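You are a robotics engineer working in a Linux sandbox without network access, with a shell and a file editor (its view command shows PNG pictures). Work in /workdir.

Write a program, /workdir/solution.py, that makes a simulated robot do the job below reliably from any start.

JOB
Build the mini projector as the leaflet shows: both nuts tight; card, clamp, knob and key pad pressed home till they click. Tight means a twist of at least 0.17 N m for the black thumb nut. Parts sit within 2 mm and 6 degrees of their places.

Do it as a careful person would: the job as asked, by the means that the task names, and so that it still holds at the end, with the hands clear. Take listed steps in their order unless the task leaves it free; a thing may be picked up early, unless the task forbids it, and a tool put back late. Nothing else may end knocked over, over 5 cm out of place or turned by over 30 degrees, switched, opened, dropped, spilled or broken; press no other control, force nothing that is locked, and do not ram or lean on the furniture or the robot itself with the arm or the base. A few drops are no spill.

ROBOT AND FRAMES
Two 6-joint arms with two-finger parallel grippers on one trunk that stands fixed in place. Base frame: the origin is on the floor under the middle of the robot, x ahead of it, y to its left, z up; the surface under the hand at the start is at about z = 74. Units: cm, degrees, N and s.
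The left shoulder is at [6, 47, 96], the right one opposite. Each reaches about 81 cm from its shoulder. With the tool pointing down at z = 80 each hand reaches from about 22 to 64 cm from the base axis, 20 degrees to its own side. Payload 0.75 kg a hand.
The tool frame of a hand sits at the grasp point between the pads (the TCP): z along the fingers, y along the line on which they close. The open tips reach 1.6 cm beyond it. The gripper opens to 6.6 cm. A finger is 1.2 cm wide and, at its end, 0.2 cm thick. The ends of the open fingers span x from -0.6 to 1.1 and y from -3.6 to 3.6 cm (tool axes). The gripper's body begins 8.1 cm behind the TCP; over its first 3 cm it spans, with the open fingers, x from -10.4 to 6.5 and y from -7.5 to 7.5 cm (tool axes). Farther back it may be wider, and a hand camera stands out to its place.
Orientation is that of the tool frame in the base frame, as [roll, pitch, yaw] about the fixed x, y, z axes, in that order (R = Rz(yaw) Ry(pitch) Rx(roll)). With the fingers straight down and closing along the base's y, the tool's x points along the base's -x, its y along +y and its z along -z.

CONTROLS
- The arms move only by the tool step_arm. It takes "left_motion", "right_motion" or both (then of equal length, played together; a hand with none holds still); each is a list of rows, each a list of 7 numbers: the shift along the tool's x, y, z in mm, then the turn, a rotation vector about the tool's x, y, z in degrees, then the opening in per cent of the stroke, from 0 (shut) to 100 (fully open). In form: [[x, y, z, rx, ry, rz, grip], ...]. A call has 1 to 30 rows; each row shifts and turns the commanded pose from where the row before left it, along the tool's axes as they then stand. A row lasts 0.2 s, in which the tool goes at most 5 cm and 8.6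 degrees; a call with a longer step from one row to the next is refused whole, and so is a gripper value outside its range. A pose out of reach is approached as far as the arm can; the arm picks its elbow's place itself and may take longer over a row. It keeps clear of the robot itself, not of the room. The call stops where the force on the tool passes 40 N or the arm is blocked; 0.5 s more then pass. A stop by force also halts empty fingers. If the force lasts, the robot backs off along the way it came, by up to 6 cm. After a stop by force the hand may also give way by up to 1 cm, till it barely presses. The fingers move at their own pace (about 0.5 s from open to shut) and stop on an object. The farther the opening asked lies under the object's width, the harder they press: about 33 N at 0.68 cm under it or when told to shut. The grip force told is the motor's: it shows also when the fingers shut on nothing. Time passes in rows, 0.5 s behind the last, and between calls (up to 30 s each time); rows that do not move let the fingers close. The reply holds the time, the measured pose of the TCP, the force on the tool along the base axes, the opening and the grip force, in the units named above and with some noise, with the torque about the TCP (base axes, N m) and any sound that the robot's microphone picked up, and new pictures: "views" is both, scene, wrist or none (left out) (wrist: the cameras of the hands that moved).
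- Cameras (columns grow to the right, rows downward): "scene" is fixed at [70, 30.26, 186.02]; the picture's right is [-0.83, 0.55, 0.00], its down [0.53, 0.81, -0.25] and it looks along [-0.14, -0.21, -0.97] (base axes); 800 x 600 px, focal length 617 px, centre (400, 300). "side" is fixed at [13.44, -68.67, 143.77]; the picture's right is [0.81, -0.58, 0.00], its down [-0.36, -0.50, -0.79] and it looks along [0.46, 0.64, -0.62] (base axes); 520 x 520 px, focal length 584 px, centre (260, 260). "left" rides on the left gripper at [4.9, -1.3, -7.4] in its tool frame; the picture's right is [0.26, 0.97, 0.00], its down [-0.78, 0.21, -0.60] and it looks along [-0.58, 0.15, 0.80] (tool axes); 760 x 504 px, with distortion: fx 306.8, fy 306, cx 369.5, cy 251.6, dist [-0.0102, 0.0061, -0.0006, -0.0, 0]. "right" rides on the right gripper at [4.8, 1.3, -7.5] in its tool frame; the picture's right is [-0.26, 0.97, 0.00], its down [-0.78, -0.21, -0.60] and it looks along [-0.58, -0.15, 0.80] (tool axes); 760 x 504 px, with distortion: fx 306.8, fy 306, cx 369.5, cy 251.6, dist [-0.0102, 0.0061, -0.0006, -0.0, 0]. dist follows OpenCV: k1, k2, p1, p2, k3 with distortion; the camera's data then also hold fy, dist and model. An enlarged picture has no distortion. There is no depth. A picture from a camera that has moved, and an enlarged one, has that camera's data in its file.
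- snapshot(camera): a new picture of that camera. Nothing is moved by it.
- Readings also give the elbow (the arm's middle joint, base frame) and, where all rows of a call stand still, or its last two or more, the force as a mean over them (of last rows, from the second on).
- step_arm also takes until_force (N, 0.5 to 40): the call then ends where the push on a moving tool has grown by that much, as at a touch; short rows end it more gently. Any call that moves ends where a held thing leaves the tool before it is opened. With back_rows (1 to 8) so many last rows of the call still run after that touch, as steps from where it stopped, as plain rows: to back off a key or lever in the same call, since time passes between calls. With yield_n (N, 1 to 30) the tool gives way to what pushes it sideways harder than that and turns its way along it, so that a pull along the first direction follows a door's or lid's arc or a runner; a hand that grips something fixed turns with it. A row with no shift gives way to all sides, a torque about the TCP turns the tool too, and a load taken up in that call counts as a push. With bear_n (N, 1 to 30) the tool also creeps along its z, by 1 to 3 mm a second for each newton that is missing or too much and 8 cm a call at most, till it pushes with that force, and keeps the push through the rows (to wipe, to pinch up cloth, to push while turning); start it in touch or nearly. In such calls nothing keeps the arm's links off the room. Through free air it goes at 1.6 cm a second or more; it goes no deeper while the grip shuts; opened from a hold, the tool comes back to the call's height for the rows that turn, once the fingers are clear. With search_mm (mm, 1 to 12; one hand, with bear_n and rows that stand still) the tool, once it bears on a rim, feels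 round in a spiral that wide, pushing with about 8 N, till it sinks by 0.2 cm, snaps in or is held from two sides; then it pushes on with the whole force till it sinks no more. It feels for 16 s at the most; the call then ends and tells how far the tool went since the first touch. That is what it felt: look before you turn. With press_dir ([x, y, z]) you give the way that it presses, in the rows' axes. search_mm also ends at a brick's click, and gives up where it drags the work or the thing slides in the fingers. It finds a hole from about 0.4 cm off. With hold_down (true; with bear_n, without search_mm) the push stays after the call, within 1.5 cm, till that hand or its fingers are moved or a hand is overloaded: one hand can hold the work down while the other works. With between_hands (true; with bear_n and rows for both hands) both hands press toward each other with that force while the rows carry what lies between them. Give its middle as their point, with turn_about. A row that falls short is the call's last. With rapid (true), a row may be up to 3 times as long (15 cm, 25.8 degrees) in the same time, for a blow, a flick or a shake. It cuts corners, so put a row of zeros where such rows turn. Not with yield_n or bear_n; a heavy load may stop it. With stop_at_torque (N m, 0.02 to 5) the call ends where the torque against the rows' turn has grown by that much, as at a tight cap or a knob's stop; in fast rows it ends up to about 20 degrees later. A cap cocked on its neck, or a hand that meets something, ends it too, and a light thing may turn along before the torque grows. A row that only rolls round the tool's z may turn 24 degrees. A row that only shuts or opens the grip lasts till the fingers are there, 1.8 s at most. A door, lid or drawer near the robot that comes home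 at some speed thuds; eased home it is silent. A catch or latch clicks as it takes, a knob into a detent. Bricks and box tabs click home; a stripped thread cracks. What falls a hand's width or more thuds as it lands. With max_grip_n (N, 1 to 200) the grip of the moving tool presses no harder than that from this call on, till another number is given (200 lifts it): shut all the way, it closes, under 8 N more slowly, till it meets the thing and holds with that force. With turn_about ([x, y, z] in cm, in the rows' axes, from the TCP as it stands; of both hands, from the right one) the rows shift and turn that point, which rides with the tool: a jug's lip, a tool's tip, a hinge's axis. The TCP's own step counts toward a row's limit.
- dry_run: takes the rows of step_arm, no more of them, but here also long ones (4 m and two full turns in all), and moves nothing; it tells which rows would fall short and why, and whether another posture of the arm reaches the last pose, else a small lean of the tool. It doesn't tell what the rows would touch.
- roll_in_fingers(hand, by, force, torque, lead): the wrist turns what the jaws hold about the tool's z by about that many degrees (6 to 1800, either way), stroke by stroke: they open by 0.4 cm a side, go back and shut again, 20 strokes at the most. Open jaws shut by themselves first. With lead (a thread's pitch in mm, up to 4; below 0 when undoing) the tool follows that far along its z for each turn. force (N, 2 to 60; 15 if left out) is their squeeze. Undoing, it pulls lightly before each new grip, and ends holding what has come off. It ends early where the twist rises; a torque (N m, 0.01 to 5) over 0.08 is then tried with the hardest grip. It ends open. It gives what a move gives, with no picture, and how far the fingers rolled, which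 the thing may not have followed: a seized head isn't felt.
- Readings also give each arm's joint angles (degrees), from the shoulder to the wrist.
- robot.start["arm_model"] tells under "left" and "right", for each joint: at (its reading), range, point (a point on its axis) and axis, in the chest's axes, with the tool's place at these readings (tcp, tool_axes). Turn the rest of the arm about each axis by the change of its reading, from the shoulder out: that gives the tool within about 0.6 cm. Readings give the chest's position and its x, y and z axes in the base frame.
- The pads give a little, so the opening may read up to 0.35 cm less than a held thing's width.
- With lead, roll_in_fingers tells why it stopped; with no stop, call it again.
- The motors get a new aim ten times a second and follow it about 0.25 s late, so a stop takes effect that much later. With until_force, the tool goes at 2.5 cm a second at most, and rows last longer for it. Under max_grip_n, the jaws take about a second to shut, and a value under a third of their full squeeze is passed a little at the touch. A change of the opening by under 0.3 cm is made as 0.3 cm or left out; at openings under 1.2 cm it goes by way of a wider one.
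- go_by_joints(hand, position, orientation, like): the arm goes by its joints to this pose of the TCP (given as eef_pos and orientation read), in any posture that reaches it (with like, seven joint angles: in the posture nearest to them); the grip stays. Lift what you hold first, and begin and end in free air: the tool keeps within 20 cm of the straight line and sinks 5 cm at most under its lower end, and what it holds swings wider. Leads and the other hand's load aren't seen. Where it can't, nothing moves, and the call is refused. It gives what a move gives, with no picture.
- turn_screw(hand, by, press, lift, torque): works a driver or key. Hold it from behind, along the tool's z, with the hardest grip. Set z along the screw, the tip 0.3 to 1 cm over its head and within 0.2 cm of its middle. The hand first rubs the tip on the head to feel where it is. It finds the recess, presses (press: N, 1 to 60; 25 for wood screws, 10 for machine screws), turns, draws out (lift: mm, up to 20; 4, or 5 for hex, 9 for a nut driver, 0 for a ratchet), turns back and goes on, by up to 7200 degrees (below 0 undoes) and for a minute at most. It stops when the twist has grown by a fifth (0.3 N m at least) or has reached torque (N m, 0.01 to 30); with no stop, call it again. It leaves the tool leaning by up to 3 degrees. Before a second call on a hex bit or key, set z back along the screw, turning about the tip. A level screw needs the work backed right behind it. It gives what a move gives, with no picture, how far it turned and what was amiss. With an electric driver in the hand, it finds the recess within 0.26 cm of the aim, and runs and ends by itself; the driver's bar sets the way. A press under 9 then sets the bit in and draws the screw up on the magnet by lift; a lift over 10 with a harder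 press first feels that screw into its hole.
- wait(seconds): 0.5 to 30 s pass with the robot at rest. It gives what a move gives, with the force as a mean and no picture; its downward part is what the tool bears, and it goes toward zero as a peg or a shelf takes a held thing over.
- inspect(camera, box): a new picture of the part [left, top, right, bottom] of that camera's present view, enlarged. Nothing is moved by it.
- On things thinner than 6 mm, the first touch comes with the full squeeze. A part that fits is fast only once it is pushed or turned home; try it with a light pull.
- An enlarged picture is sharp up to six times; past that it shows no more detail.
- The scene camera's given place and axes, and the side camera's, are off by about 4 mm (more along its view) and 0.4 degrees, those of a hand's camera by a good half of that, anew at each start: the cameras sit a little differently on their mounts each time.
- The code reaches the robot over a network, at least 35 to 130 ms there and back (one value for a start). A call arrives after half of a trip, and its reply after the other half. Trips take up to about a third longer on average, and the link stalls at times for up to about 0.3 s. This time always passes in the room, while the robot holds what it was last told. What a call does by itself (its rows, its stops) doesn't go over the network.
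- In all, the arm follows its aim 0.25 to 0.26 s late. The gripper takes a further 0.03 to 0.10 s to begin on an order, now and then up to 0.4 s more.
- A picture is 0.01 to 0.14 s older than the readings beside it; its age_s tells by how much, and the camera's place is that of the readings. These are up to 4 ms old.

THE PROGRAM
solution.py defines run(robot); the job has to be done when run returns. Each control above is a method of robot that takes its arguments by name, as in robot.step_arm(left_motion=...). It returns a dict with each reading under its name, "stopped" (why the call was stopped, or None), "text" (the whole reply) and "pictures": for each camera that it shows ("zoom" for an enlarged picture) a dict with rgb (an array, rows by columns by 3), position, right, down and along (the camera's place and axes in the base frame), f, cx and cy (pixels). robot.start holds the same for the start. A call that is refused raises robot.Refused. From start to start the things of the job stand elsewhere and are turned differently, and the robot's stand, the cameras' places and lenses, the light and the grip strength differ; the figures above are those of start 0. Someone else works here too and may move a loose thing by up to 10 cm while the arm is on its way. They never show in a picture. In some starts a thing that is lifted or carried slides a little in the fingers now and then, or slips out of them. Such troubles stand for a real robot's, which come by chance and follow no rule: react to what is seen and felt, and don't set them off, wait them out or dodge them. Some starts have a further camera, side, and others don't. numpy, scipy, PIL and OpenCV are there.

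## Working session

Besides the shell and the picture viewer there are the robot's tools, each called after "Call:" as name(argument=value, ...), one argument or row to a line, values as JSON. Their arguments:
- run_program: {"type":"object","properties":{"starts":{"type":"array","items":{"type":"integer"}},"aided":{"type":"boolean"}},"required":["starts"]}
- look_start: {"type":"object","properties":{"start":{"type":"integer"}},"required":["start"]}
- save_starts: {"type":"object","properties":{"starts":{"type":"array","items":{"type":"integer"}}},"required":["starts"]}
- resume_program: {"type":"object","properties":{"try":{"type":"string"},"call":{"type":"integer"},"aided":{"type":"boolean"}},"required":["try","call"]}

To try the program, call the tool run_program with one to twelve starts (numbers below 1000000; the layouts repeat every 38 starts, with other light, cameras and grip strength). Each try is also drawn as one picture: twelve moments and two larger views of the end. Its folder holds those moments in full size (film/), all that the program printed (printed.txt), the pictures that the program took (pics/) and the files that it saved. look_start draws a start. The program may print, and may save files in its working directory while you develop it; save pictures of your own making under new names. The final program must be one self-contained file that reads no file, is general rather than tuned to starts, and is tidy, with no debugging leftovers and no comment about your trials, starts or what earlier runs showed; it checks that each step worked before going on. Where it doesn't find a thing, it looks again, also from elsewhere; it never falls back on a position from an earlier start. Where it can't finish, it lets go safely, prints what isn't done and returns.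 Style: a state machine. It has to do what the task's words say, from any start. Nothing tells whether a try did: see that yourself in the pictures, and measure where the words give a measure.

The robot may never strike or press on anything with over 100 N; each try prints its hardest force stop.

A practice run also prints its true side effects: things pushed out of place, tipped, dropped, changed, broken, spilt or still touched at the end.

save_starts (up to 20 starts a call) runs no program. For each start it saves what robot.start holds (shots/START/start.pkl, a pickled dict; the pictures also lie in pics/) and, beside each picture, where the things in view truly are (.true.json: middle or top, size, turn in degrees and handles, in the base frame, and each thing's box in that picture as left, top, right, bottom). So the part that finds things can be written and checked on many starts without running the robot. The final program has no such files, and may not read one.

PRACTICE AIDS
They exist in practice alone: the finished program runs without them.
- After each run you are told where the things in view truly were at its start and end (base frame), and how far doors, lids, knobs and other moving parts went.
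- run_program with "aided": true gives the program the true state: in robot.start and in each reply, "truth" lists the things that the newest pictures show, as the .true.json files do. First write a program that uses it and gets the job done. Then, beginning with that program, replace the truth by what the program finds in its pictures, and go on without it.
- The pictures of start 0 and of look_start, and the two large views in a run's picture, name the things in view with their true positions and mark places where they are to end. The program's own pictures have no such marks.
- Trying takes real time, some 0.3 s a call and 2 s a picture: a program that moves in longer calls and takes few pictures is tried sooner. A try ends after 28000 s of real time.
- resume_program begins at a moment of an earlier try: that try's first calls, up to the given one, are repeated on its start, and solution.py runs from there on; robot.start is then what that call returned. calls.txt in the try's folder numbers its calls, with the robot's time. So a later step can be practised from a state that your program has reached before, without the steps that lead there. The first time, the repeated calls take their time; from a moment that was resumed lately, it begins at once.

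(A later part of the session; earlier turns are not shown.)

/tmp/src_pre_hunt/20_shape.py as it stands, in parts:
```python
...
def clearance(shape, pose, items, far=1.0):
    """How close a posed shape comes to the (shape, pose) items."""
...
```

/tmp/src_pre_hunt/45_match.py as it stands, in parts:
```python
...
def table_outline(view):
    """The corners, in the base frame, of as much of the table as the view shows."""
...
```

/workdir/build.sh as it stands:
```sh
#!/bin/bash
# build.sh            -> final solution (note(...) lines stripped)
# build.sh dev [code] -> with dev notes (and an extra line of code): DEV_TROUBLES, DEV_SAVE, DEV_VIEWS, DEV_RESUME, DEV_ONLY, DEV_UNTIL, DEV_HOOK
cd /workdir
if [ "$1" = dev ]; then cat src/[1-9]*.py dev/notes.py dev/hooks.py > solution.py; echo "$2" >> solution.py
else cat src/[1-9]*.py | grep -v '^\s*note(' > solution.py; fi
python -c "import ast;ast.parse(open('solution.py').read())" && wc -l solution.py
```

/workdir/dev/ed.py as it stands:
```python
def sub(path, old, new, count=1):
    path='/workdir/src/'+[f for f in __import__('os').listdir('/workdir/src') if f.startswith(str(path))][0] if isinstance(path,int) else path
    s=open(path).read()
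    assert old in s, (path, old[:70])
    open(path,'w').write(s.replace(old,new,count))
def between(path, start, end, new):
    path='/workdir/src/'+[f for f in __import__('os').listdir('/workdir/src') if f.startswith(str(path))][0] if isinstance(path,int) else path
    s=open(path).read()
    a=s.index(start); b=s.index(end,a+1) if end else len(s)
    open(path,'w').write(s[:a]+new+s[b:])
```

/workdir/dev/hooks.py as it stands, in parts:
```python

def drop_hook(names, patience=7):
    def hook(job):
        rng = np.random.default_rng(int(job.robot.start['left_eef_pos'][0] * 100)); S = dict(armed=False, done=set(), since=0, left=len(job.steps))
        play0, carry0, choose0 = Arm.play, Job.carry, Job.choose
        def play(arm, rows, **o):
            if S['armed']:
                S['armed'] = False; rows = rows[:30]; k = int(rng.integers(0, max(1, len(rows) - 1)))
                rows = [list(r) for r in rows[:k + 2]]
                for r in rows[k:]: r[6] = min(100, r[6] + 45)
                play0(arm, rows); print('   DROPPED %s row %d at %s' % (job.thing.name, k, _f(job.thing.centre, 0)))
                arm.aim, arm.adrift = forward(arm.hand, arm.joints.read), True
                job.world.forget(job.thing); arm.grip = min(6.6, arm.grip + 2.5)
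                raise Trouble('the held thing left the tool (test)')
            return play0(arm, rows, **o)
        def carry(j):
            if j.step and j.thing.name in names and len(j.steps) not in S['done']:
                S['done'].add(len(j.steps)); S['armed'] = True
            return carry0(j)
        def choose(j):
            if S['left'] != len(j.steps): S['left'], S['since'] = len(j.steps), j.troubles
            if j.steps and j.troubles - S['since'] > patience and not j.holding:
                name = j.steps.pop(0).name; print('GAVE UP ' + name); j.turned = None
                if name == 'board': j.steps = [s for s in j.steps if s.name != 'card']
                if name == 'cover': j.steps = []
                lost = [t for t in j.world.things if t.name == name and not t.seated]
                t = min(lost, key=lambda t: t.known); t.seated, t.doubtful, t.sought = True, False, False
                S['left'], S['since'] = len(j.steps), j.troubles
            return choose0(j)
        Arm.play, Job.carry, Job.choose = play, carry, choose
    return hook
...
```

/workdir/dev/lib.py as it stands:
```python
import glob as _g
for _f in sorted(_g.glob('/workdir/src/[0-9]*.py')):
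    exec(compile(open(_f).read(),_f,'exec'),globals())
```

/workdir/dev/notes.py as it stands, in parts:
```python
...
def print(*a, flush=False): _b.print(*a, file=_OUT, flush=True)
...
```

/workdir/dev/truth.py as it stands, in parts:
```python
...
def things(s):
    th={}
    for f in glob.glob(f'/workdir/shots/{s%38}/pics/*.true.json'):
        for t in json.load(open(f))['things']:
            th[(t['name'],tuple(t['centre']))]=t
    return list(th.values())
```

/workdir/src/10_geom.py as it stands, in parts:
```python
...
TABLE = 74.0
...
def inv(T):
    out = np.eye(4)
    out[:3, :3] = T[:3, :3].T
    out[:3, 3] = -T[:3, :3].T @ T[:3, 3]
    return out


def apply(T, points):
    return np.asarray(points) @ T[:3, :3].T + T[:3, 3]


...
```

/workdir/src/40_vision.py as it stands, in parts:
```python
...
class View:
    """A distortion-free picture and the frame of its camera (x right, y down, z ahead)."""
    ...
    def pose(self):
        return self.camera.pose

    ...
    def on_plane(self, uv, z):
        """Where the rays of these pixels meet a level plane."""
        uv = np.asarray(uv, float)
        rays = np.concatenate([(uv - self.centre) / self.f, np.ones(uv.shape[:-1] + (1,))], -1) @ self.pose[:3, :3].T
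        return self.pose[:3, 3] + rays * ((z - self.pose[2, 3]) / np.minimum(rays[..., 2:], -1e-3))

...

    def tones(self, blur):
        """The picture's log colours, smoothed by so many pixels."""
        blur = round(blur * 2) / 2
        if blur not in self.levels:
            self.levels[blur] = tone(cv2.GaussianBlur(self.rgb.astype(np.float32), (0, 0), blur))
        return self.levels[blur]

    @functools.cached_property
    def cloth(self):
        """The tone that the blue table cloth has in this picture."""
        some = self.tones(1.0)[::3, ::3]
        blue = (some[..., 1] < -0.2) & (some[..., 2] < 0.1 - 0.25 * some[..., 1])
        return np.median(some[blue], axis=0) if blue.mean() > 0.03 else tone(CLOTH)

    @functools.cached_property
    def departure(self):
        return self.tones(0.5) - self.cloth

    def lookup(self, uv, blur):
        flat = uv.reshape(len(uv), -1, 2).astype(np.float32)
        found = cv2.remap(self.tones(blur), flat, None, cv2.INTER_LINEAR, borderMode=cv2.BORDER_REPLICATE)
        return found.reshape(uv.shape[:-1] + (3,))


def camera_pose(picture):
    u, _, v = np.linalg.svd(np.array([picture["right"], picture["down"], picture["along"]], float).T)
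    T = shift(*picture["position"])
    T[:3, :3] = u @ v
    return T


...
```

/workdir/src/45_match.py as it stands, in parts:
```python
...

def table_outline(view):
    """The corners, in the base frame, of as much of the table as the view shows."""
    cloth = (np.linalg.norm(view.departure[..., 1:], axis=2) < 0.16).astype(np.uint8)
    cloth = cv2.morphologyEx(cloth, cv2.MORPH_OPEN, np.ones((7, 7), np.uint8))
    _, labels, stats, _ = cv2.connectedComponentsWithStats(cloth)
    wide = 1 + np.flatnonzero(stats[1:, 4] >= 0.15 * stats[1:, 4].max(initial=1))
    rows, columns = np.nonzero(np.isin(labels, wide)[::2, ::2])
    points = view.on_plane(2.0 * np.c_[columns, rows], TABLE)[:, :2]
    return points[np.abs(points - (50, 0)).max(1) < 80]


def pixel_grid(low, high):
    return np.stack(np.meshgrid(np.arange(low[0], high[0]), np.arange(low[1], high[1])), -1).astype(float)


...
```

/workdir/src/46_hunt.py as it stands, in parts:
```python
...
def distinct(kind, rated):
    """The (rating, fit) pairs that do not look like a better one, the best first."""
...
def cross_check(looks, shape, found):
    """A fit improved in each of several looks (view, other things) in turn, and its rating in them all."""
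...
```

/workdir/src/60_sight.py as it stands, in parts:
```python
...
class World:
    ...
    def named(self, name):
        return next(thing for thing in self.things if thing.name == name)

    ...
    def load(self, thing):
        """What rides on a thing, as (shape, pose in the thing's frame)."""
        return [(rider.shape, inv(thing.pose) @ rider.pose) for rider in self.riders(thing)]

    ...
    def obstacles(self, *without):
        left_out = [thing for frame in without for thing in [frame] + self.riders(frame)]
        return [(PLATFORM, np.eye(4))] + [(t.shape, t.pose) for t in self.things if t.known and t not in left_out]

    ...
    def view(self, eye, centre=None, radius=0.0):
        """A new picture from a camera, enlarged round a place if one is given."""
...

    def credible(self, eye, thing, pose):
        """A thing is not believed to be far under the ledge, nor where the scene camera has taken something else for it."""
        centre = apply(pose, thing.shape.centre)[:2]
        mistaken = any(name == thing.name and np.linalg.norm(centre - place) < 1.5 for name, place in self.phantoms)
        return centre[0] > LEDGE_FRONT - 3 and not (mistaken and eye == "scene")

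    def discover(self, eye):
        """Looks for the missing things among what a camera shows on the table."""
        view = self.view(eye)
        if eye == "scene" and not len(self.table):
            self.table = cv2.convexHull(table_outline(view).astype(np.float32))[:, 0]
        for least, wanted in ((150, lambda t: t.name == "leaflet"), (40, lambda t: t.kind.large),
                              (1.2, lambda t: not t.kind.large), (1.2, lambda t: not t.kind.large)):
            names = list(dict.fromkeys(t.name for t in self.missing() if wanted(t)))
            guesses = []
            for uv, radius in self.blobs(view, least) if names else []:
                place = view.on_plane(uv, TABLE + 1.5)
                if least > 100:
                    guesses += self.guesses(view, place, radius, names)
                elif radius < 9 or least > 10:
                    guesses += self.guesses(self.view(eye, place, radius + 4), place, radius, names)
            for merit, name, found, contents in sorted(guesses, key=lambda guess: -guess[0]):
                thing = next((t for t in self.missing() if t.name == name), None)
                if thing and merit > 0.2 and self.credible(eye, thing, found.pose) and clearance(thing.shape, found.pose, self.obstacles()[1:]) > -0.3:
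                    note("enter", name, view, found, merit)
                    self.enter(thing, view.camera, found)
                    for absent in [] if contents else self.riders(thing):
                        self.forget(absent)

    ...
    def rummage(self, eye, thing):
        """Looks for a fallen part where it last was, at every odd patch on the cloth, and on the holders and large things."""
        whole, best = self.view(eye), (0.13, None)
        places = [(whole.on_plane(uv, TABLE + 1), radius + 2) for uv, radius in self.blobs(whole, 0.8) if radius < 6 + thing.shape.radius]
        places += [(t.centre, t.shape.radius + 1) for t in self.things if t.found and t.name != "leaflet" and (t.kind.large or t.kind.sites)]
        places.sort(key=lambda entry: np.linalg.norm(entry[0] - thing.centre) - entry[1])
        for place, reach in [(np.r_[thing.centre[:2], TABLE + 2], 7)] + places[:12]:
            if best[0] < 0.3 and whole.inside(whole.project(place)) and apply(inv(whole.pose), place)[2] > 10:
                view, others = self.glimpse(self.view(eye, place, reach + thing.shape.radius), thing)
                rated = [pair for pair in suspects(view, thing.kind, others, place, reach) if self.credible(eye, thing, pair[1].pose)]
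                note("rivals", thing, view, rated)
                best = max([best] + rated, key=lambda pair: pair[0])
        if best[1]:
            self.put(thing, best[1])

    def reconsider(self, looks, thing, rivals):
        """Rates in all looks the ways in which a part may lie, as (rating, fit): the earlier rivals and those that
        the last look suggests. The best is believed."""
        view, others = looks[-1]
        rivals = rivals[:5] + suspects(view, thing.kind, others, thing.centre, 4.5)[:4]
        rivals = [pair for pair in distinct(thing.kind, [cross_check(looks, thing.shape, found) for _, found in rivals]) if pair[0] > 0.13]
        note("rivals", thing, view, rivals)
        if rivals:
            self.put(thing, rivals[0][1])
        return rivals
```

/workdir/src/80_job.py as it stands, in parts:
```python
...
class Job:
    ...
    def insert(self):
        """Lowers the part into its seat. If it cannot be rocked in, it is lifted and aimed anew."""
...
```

```bash
cd /workdir/dev; export OMP_NUM_THREADS=1 OPENBLAS_NUM_THREADS=1; cat > /tmp/v.py <<'E'
import sys; sys.path.insert(0,'/workdir/dev')
from hl import *
from truth import things
import json
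for s in range(38):
    st=pickle.load(open('/workdir/shots/%d/start.pkl'%s,'rb')); p=st['pictures']['scene']
    v=View(p,types.SimpleNamespace(pose=camera_pose(p))); pts=table_outline(v)
    e=[pts[np.abs(pts[:,1]-y)<5,0].min() if (np.abs(pts[:,1]-y)<5).any() else 0 for y in (-20,0,20)]
    T=things(s); T=T if isinstance(T,list) else list(T.values())
    m=min((x['centre'][0],x['name'][:8]) for x in T if 'centre' in x and x['centre'][2]<90)
    print(s,'%.0f %.0f %.0f'%tuple(e),'%.1f %s'%m,end=' | ')
E
python /tmp/v.py; cat truth.py | head -20
```

```text
0 22 22 22 27.4 black th | 1 19 19 19 20.1 black th | 2 24 24 24 30.2 reflecto | 3 26 18 18 24.7 red driv | 4 36 19 23 30.6 projecto | 5 20 20 19 23.6 red driv | 6 28 32 27 33.2 green ma | 7 32 28 28 35.7 finned l | 8 18 18 18 24.8 red driv | 9 23 22 23 28.6 yellow l | 10 19 19 19 19.7 yellow l | 11 24 24 27 28.4 reflecto | 12 24 24 24 29.3 red driv | 13 29 29 29 36.1 speaker | 14 20 19 19 24.9 speaker | 15 24 24 23 29.0 cooling  | 16 23 23 34 28.1 reflecto | 17 24 23 24 33.2 projecto | 18 28 30 28 34.6 cooling  | 19 19 19 19 24.6 yellow l | 20 20 20 20 25.9 red driv | 21 20 20 20 20.7 yellow l | 22 18 18 18 23.3 red driv | 23 20 20 20 20.3 yellow l | 24 28 27 28 33.5 cooling  | 25 29 28 29 34.0 red driv | 26 23 17 17 21.0 green ma | 27 23 37 17 24.3 speaker | 28 19 19 19 23.3 yellow l | 29 19 18 18 22.3 yellow l | 30 23 23 23 31.1 reflecto | 31 17 18 18 23.9 cooling  | 32 23 23 23 30.1 reflecto | 33 23 23 23 29.7 yellow l | 34 23 23 23 28.0 red driv | 35 18 18 18 23.7 green ma | 36 24 24 24 27.1 finned l | 37 20 20 20 24.3 red driv | import pickle,json,glob
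def things(s):
    th={}
    for f in glob.glob(f'/workdir/shots/{s%38}/pics/*.true.json'):
        for t in json.load(open(f))['things']:
            th[(t['name'],tuple(t['centre']))]=t
    return list(th.values())
```

View /workdir/shots/14/pics/000_scene.png

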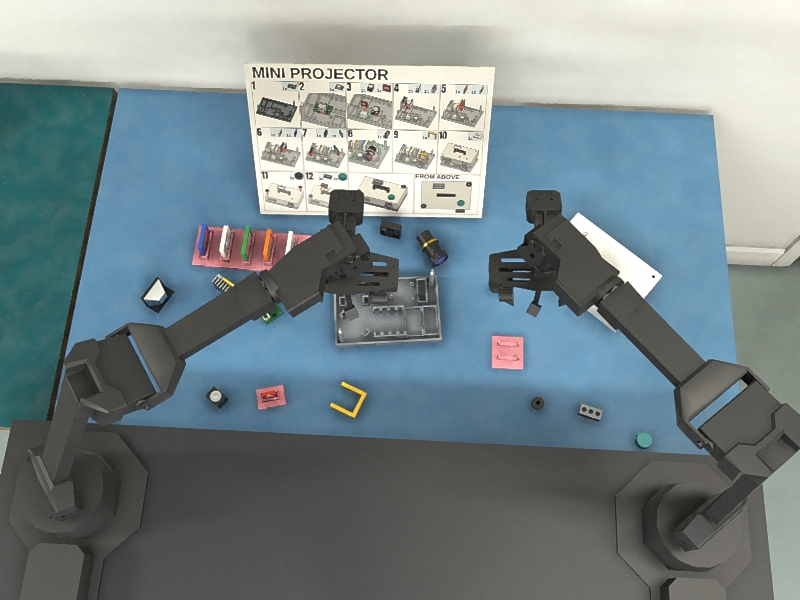

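```bash
cd /workdir/dev; export OMP_NUM_THREADS=1 OPENBLAS_NUM_THREADS=1; python - <<'E'
from ed import *
between(60,'    def credible(self','    def discover(self','''    def credible(self, view, thing, pose):
        """A thing has to lie over the cloth, not behind the leaflet, and not where the scene camera has taken something else for it."""
        centre, leaflet = apply(pose, thing.shape.centre), self.named("leaflet")
        cloth = cv2.convexHull(np.vstack([self.table, view.table]).astype(np.float32))
        depth, side, _ = apply(inv(leaflet.pose), centre)
        mistaken = any(name == thing.name and np.linalg.norm(centre[:2] - place) < 1.5 for name, place in self.phantoms)
        return (cv2.pointPolygonTest(cloth, centre[:2].tolist(), True) > -0.5 and not (leaflet.found and depth > 1 and abs(side) < 25)
                and not (mistaken and np.linalg.norm(view.pose[:3, 3] - centre) > 60))

''')
sub(60,'self.credible(eye, thing, found.pose)','self.credible(view, thing, found.pose)')
sub(60,'self.credible(eye, thing, pair[1].pose)','self.credible(view, thing, pair[1].pose)')
sub(60,'''        rivals = [pair for pair in distinct(thing.kind, [cross_check(looks, thing.shape, found) for _, found in rivals]) if pair[0] > 0.13]
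''','''        rivals = distinct(thing.kind, [cross_check(looks, thing.shape, found) for _, found in rivals])
        rivals = [pair for pair in rivals if pair[0] > 0.13 and self.credible(view, thing, pair[1].pose)]
''')
sub(60,'cv2.convexHull(table_outline(view).astype(np.float32))[:, 0]','view.table')
between(45,'def table_outline(view):','def pixel_grid','')
sub(40,'''    def lookup(self, uv, blur):''','''    @functools.cached_property
    def table(self):
        """The corners, in the base frame, of as much of the table as the view shows."""
        cloth = (np.linalg.norm(self.departure[..., 1:], axis=2) < 0.16).astype(np.uint8)
        cloth = cv2.morphologyEx(cloth, cv2.MORPH_OPEN, np.ones((7, 7), np.uint8))
        _, labels, stats, _ = cv2.connectedComponentsWithStats(cloth)
        wide = 1 + np.flatnonzero(stats[1:, 4] >= 0.15 * stats[1:, 4].max(initial=1))
        rows, columns = np.nonzero(np.isin(labels, wide)[::2, ::2])
        points = self.on_plane(2.0 * np.c_[columns, rows], TABLE)[:, :2] if len(rows) else np.zeros((0, 2))
        points = points[np.abs(points - (50, 0)).max(1) < 80].astype(np.float32)
        return cv2.convexHull(points)[:, 0] if len(points) else points

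    def lookup(self, uv, blur):''')
E
cat t_survey.py; grep -n "table_outline" *.py | cut -c1-80
```

```text
from fake import *
import lib,sys,time
NAMES={'projector chassis':'chassis','finned lamp block':'lamp','reflector funnel':'funnel','grooved lens plate':'white plate','orange heat filter':'orange plate','blue picture panel':'blue plate','green framed mirror':'mirror','cooling fan':'fan','green main board':'board','speaker':'speaker','projector lens':'lens','white projector cover':'cover','red driver card':'card','yellow lens clamp':'clamp','black thumb nut':'nut'}
LOG=[]
lib.note=lambda *a:LOG.append(a[:2]+a[3:])
def check(w,s):
    out=[]
    for t in things(s):
        c=[x for x in w.things if x.name==NAMES[t['name']] and x.known]
        if not c: continue
        x=min(c,key=lambda x:np.linalg.norm(x.centre-t['centre'])); e=np.linalg.norm(x.centre-t['centre']); per=360/(len(x.kind.twins) if x.name!='lens' else 1)
        a=(heading(x.pose)-t['yaw']+per/2)%per-per/2
        if e>1.2 or (abs(a)>6 and x.name!='nut'): out.append('%s %.1f %.0f'%(x.name,e,a))
    return out
if __name__=='__main__':
  ims=[]
  for s in map(int,sys.argv[1].split(',')):
    r=Fake(s); w=World(r); LOG.clear()
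    for h in HANDS: w.arms[h].follow(r.q[h])
    t=time.time(); w.discover('scene'); print(s,'%.1fs'%(time.time()-t),r.n,'missing',[t.name for t in w.missing()],'bad',check(w,s))
    print('  ',' '.join('%s %.2f'%(a[1],a[3]) for a in LOG if a[0]=='enter'))
    if len(sys.argv)>2:
        for a in LOG:
            if a[0]=='guess' and a[2].merit>.2: print('    ',a[1],a[2].pose[:2,3].round(0),round(heading(a[2].pose)),'%.2f %.2f %.2f'%(a[2].merit,a[3],a[4]))
    v=w.view('scene'); im=gam(v.rgb)
    for t in w.things:
        if t.known: overlay(v,t.shape,t.pose,im=im)
    ims.append(im)
  sheet(ims,2)
t_plan.py:5:    w.table=cv2.convexHull(table_outline(v).astype(np.float32))[:,0]
```

```bash
cd /workdir/dev; export OMP_NUM_THREADS=1 OPENBLAS_NUM_THREADS=1; python - <<'E'
from ed import *
sub(60,'''                if thing and merit > 0.2 and self.credible(view, thing, found.pose) and clearance(thing.shape, found.pose, self.obstacles()[1:]) > -0.3:
''','''                if (thing and merit > 0.2 and (thing.kind.large or self.credible(view, thing, found.pose))
                        and clearance(thing.shape, found.pose, self.obstacles()[1:]) > -0.3):
''')
sub('t_plan.py','cv2.convexHull(table_outline(v).astype(np.float32))[:,0]','v.table')
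E
ls ../data/survey_start*/ | head -5; grep -c "heard: pop" ../runs/03[0-5]*/log.txt | grep -v ':0'; grep -h "left the tool" ../runs/03[0-4]*/log.txt | grep -v TEXT | cut -c1-70 | sort | uniq -c | sort -rn | head; (python t_survey.py 1,3,7 & python t_survey.py 21,26,31; wait) 2>&1 | cut -c1-200 | grep -v '^  '
```

```text
../data/survey_start1/:
calls.txt
log.pkl
pics
printed.txt
../runs/033_start37/log.txt:1
      2 lift: the left arm stopped in row 8 (left hand): the held thing left t
      1 sweep: the left arm stopped in row 7 (left hand): the held thing left 
      1 sweep: the left arm stopped in row 29 (left hand): the held thing left
      1 survey: the left arm stopped in row 12 (left hand): the held thing lef
      1 release: the left arm stopped in row 3 (left hand): the held thing lef
      1 carry: the right arm stopped in row 8 (right hand): the held thing lef
      1 carry: the right arm stopped in row 5 (right hand): the held thing lef
      1 carry: the right arm stopped in row 4 (right hand): the held thing lef
      1 carry: the left arm stopped in row 15 (left hand): the held thing left
      1 carry: the left arm stopped in row 12 (left hand): the held thing left
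Traceback (most recent call last):
KeyError: 'text'
Traceback (most recent call last):
KeyError: 'text'
```

```bash
cd /workdir/dev; export OMP_NUM_THREADS=1 OPENBLAS_NUM_THREADS=1; grep -n "return" fake.py | cut -c1-200; grep -l "left the tool" ../runs/03[0-4]*/log.txt | tr '\n' ' '
```

```text
19:        return dict(pictures=dict(zoom=p))
../runs/030_start0/log.txt ../runs/030_start3/log.txt ../runs/031_start1/log.txt ../runs/031_start10/log.txt ../runs/031_start12/log.txt ../runs/031_start14/log.txt ../runs/031_start20/log.txt ../runs/031_start5/log.txt ../runs/031_start6/log.txt ../runs/032_start15/log.txt ../runs/032_start16/log.txt ../runs/032_start23/log.txt ../runs/032_start24/log.txt ../runs/033_start27/log.txt ../runs/033_start31/log.txt 
```

```bash
cd /workdir/dev; export OMP_NUM_THREADS=1 OPENBLAS_NUM_THREADS=1; sed -i 's/return dict(pictures=dict(zoom=p))/return dict(pictures=dict(zoom=p),text="")/' fake.py; for f in $(grep -l "left the tool" ../runs/03[0-4]*/log.txt); do awk -v f=$(basename $(dirname $f)) '/^[A-Z_]+ t=/{st=$1;c=$4} /   plan /{p=$2" "$3} /TEXT.*left the tool/{printf "%s %s %s %s; ", f,c,st,p}' $f; echo; done; (python t_survey.py 1,3,7 & python t_survey.py 21,26,31; wait) 2>&1 | cut -c1-200 | grep -v '^  '
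```

```text
030_start0 c482 CARRY cover right; 030_start0 c743 RELEASE keypad left; 
030_start3 c446 SCREW nut right; 
031_start1 c791 CARRY knob left; 
031_start10 c83 LIFT chassis left; 
031_start12 c731 RELEASE keypad right; 
031_start14 c571 CARRY nut right; 031_start14 c849 SWEEP knob left; 
031_start20 c730 SURVEY knob left; 
031_start5 c124 CARRY card left; 031_start5 c589 SCREW nut right; 
031_start6 c726 RELEASE keypad right; 031_start6 c783 SWEEP knob left; 
032_start15 c603 RELEASE keypad right; 
032_start16 c697 RELEASE keypad right; 
032_start23 c477 SCREW nut left; 
032_start24 c585 CARRY nut right; 
033_start27 c728 RELEASE keypad right; 
033_start31 c253 LIFT blue plate; 
1 16.0s 19 missing [] bad []
3 17.5s 20 missing [] bad []
7 16.4s 18 missing [] bad []
21 14.7s 16 missing [] bad ['chassis 1.3 0', 'lens 1.3 0']
26 17.0s 20 missing [] bad ['fan 1.4 0']
31 19.4s 20 missing [] bad []
```

```bash
cd /workdir/dev; python - <<'E'
from ed import *
sub('hooks.py','def drop_hook(names, patience=7):','def drop_hook(names, patience=7, share=1.0):')
sub('hooks.py',"S['done'].add(len(j.steps)); S['armed'] = True","S['done'].add(len(j.steps)); S['armed'] = rng.random() < share")
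E
cd ..; ./build.sh dev "DEV_HOOK=drop_hook(SMALL+('cover',),6,0.3); DEV_TROUBLES=999; DEV_CALLS=1900; MOST_TROUBLES=999; DEV_SAVE=1; DEV_VIEWS=1"; cp -r src /workdir/data/src_036
```

```text
2958 solution.py
```

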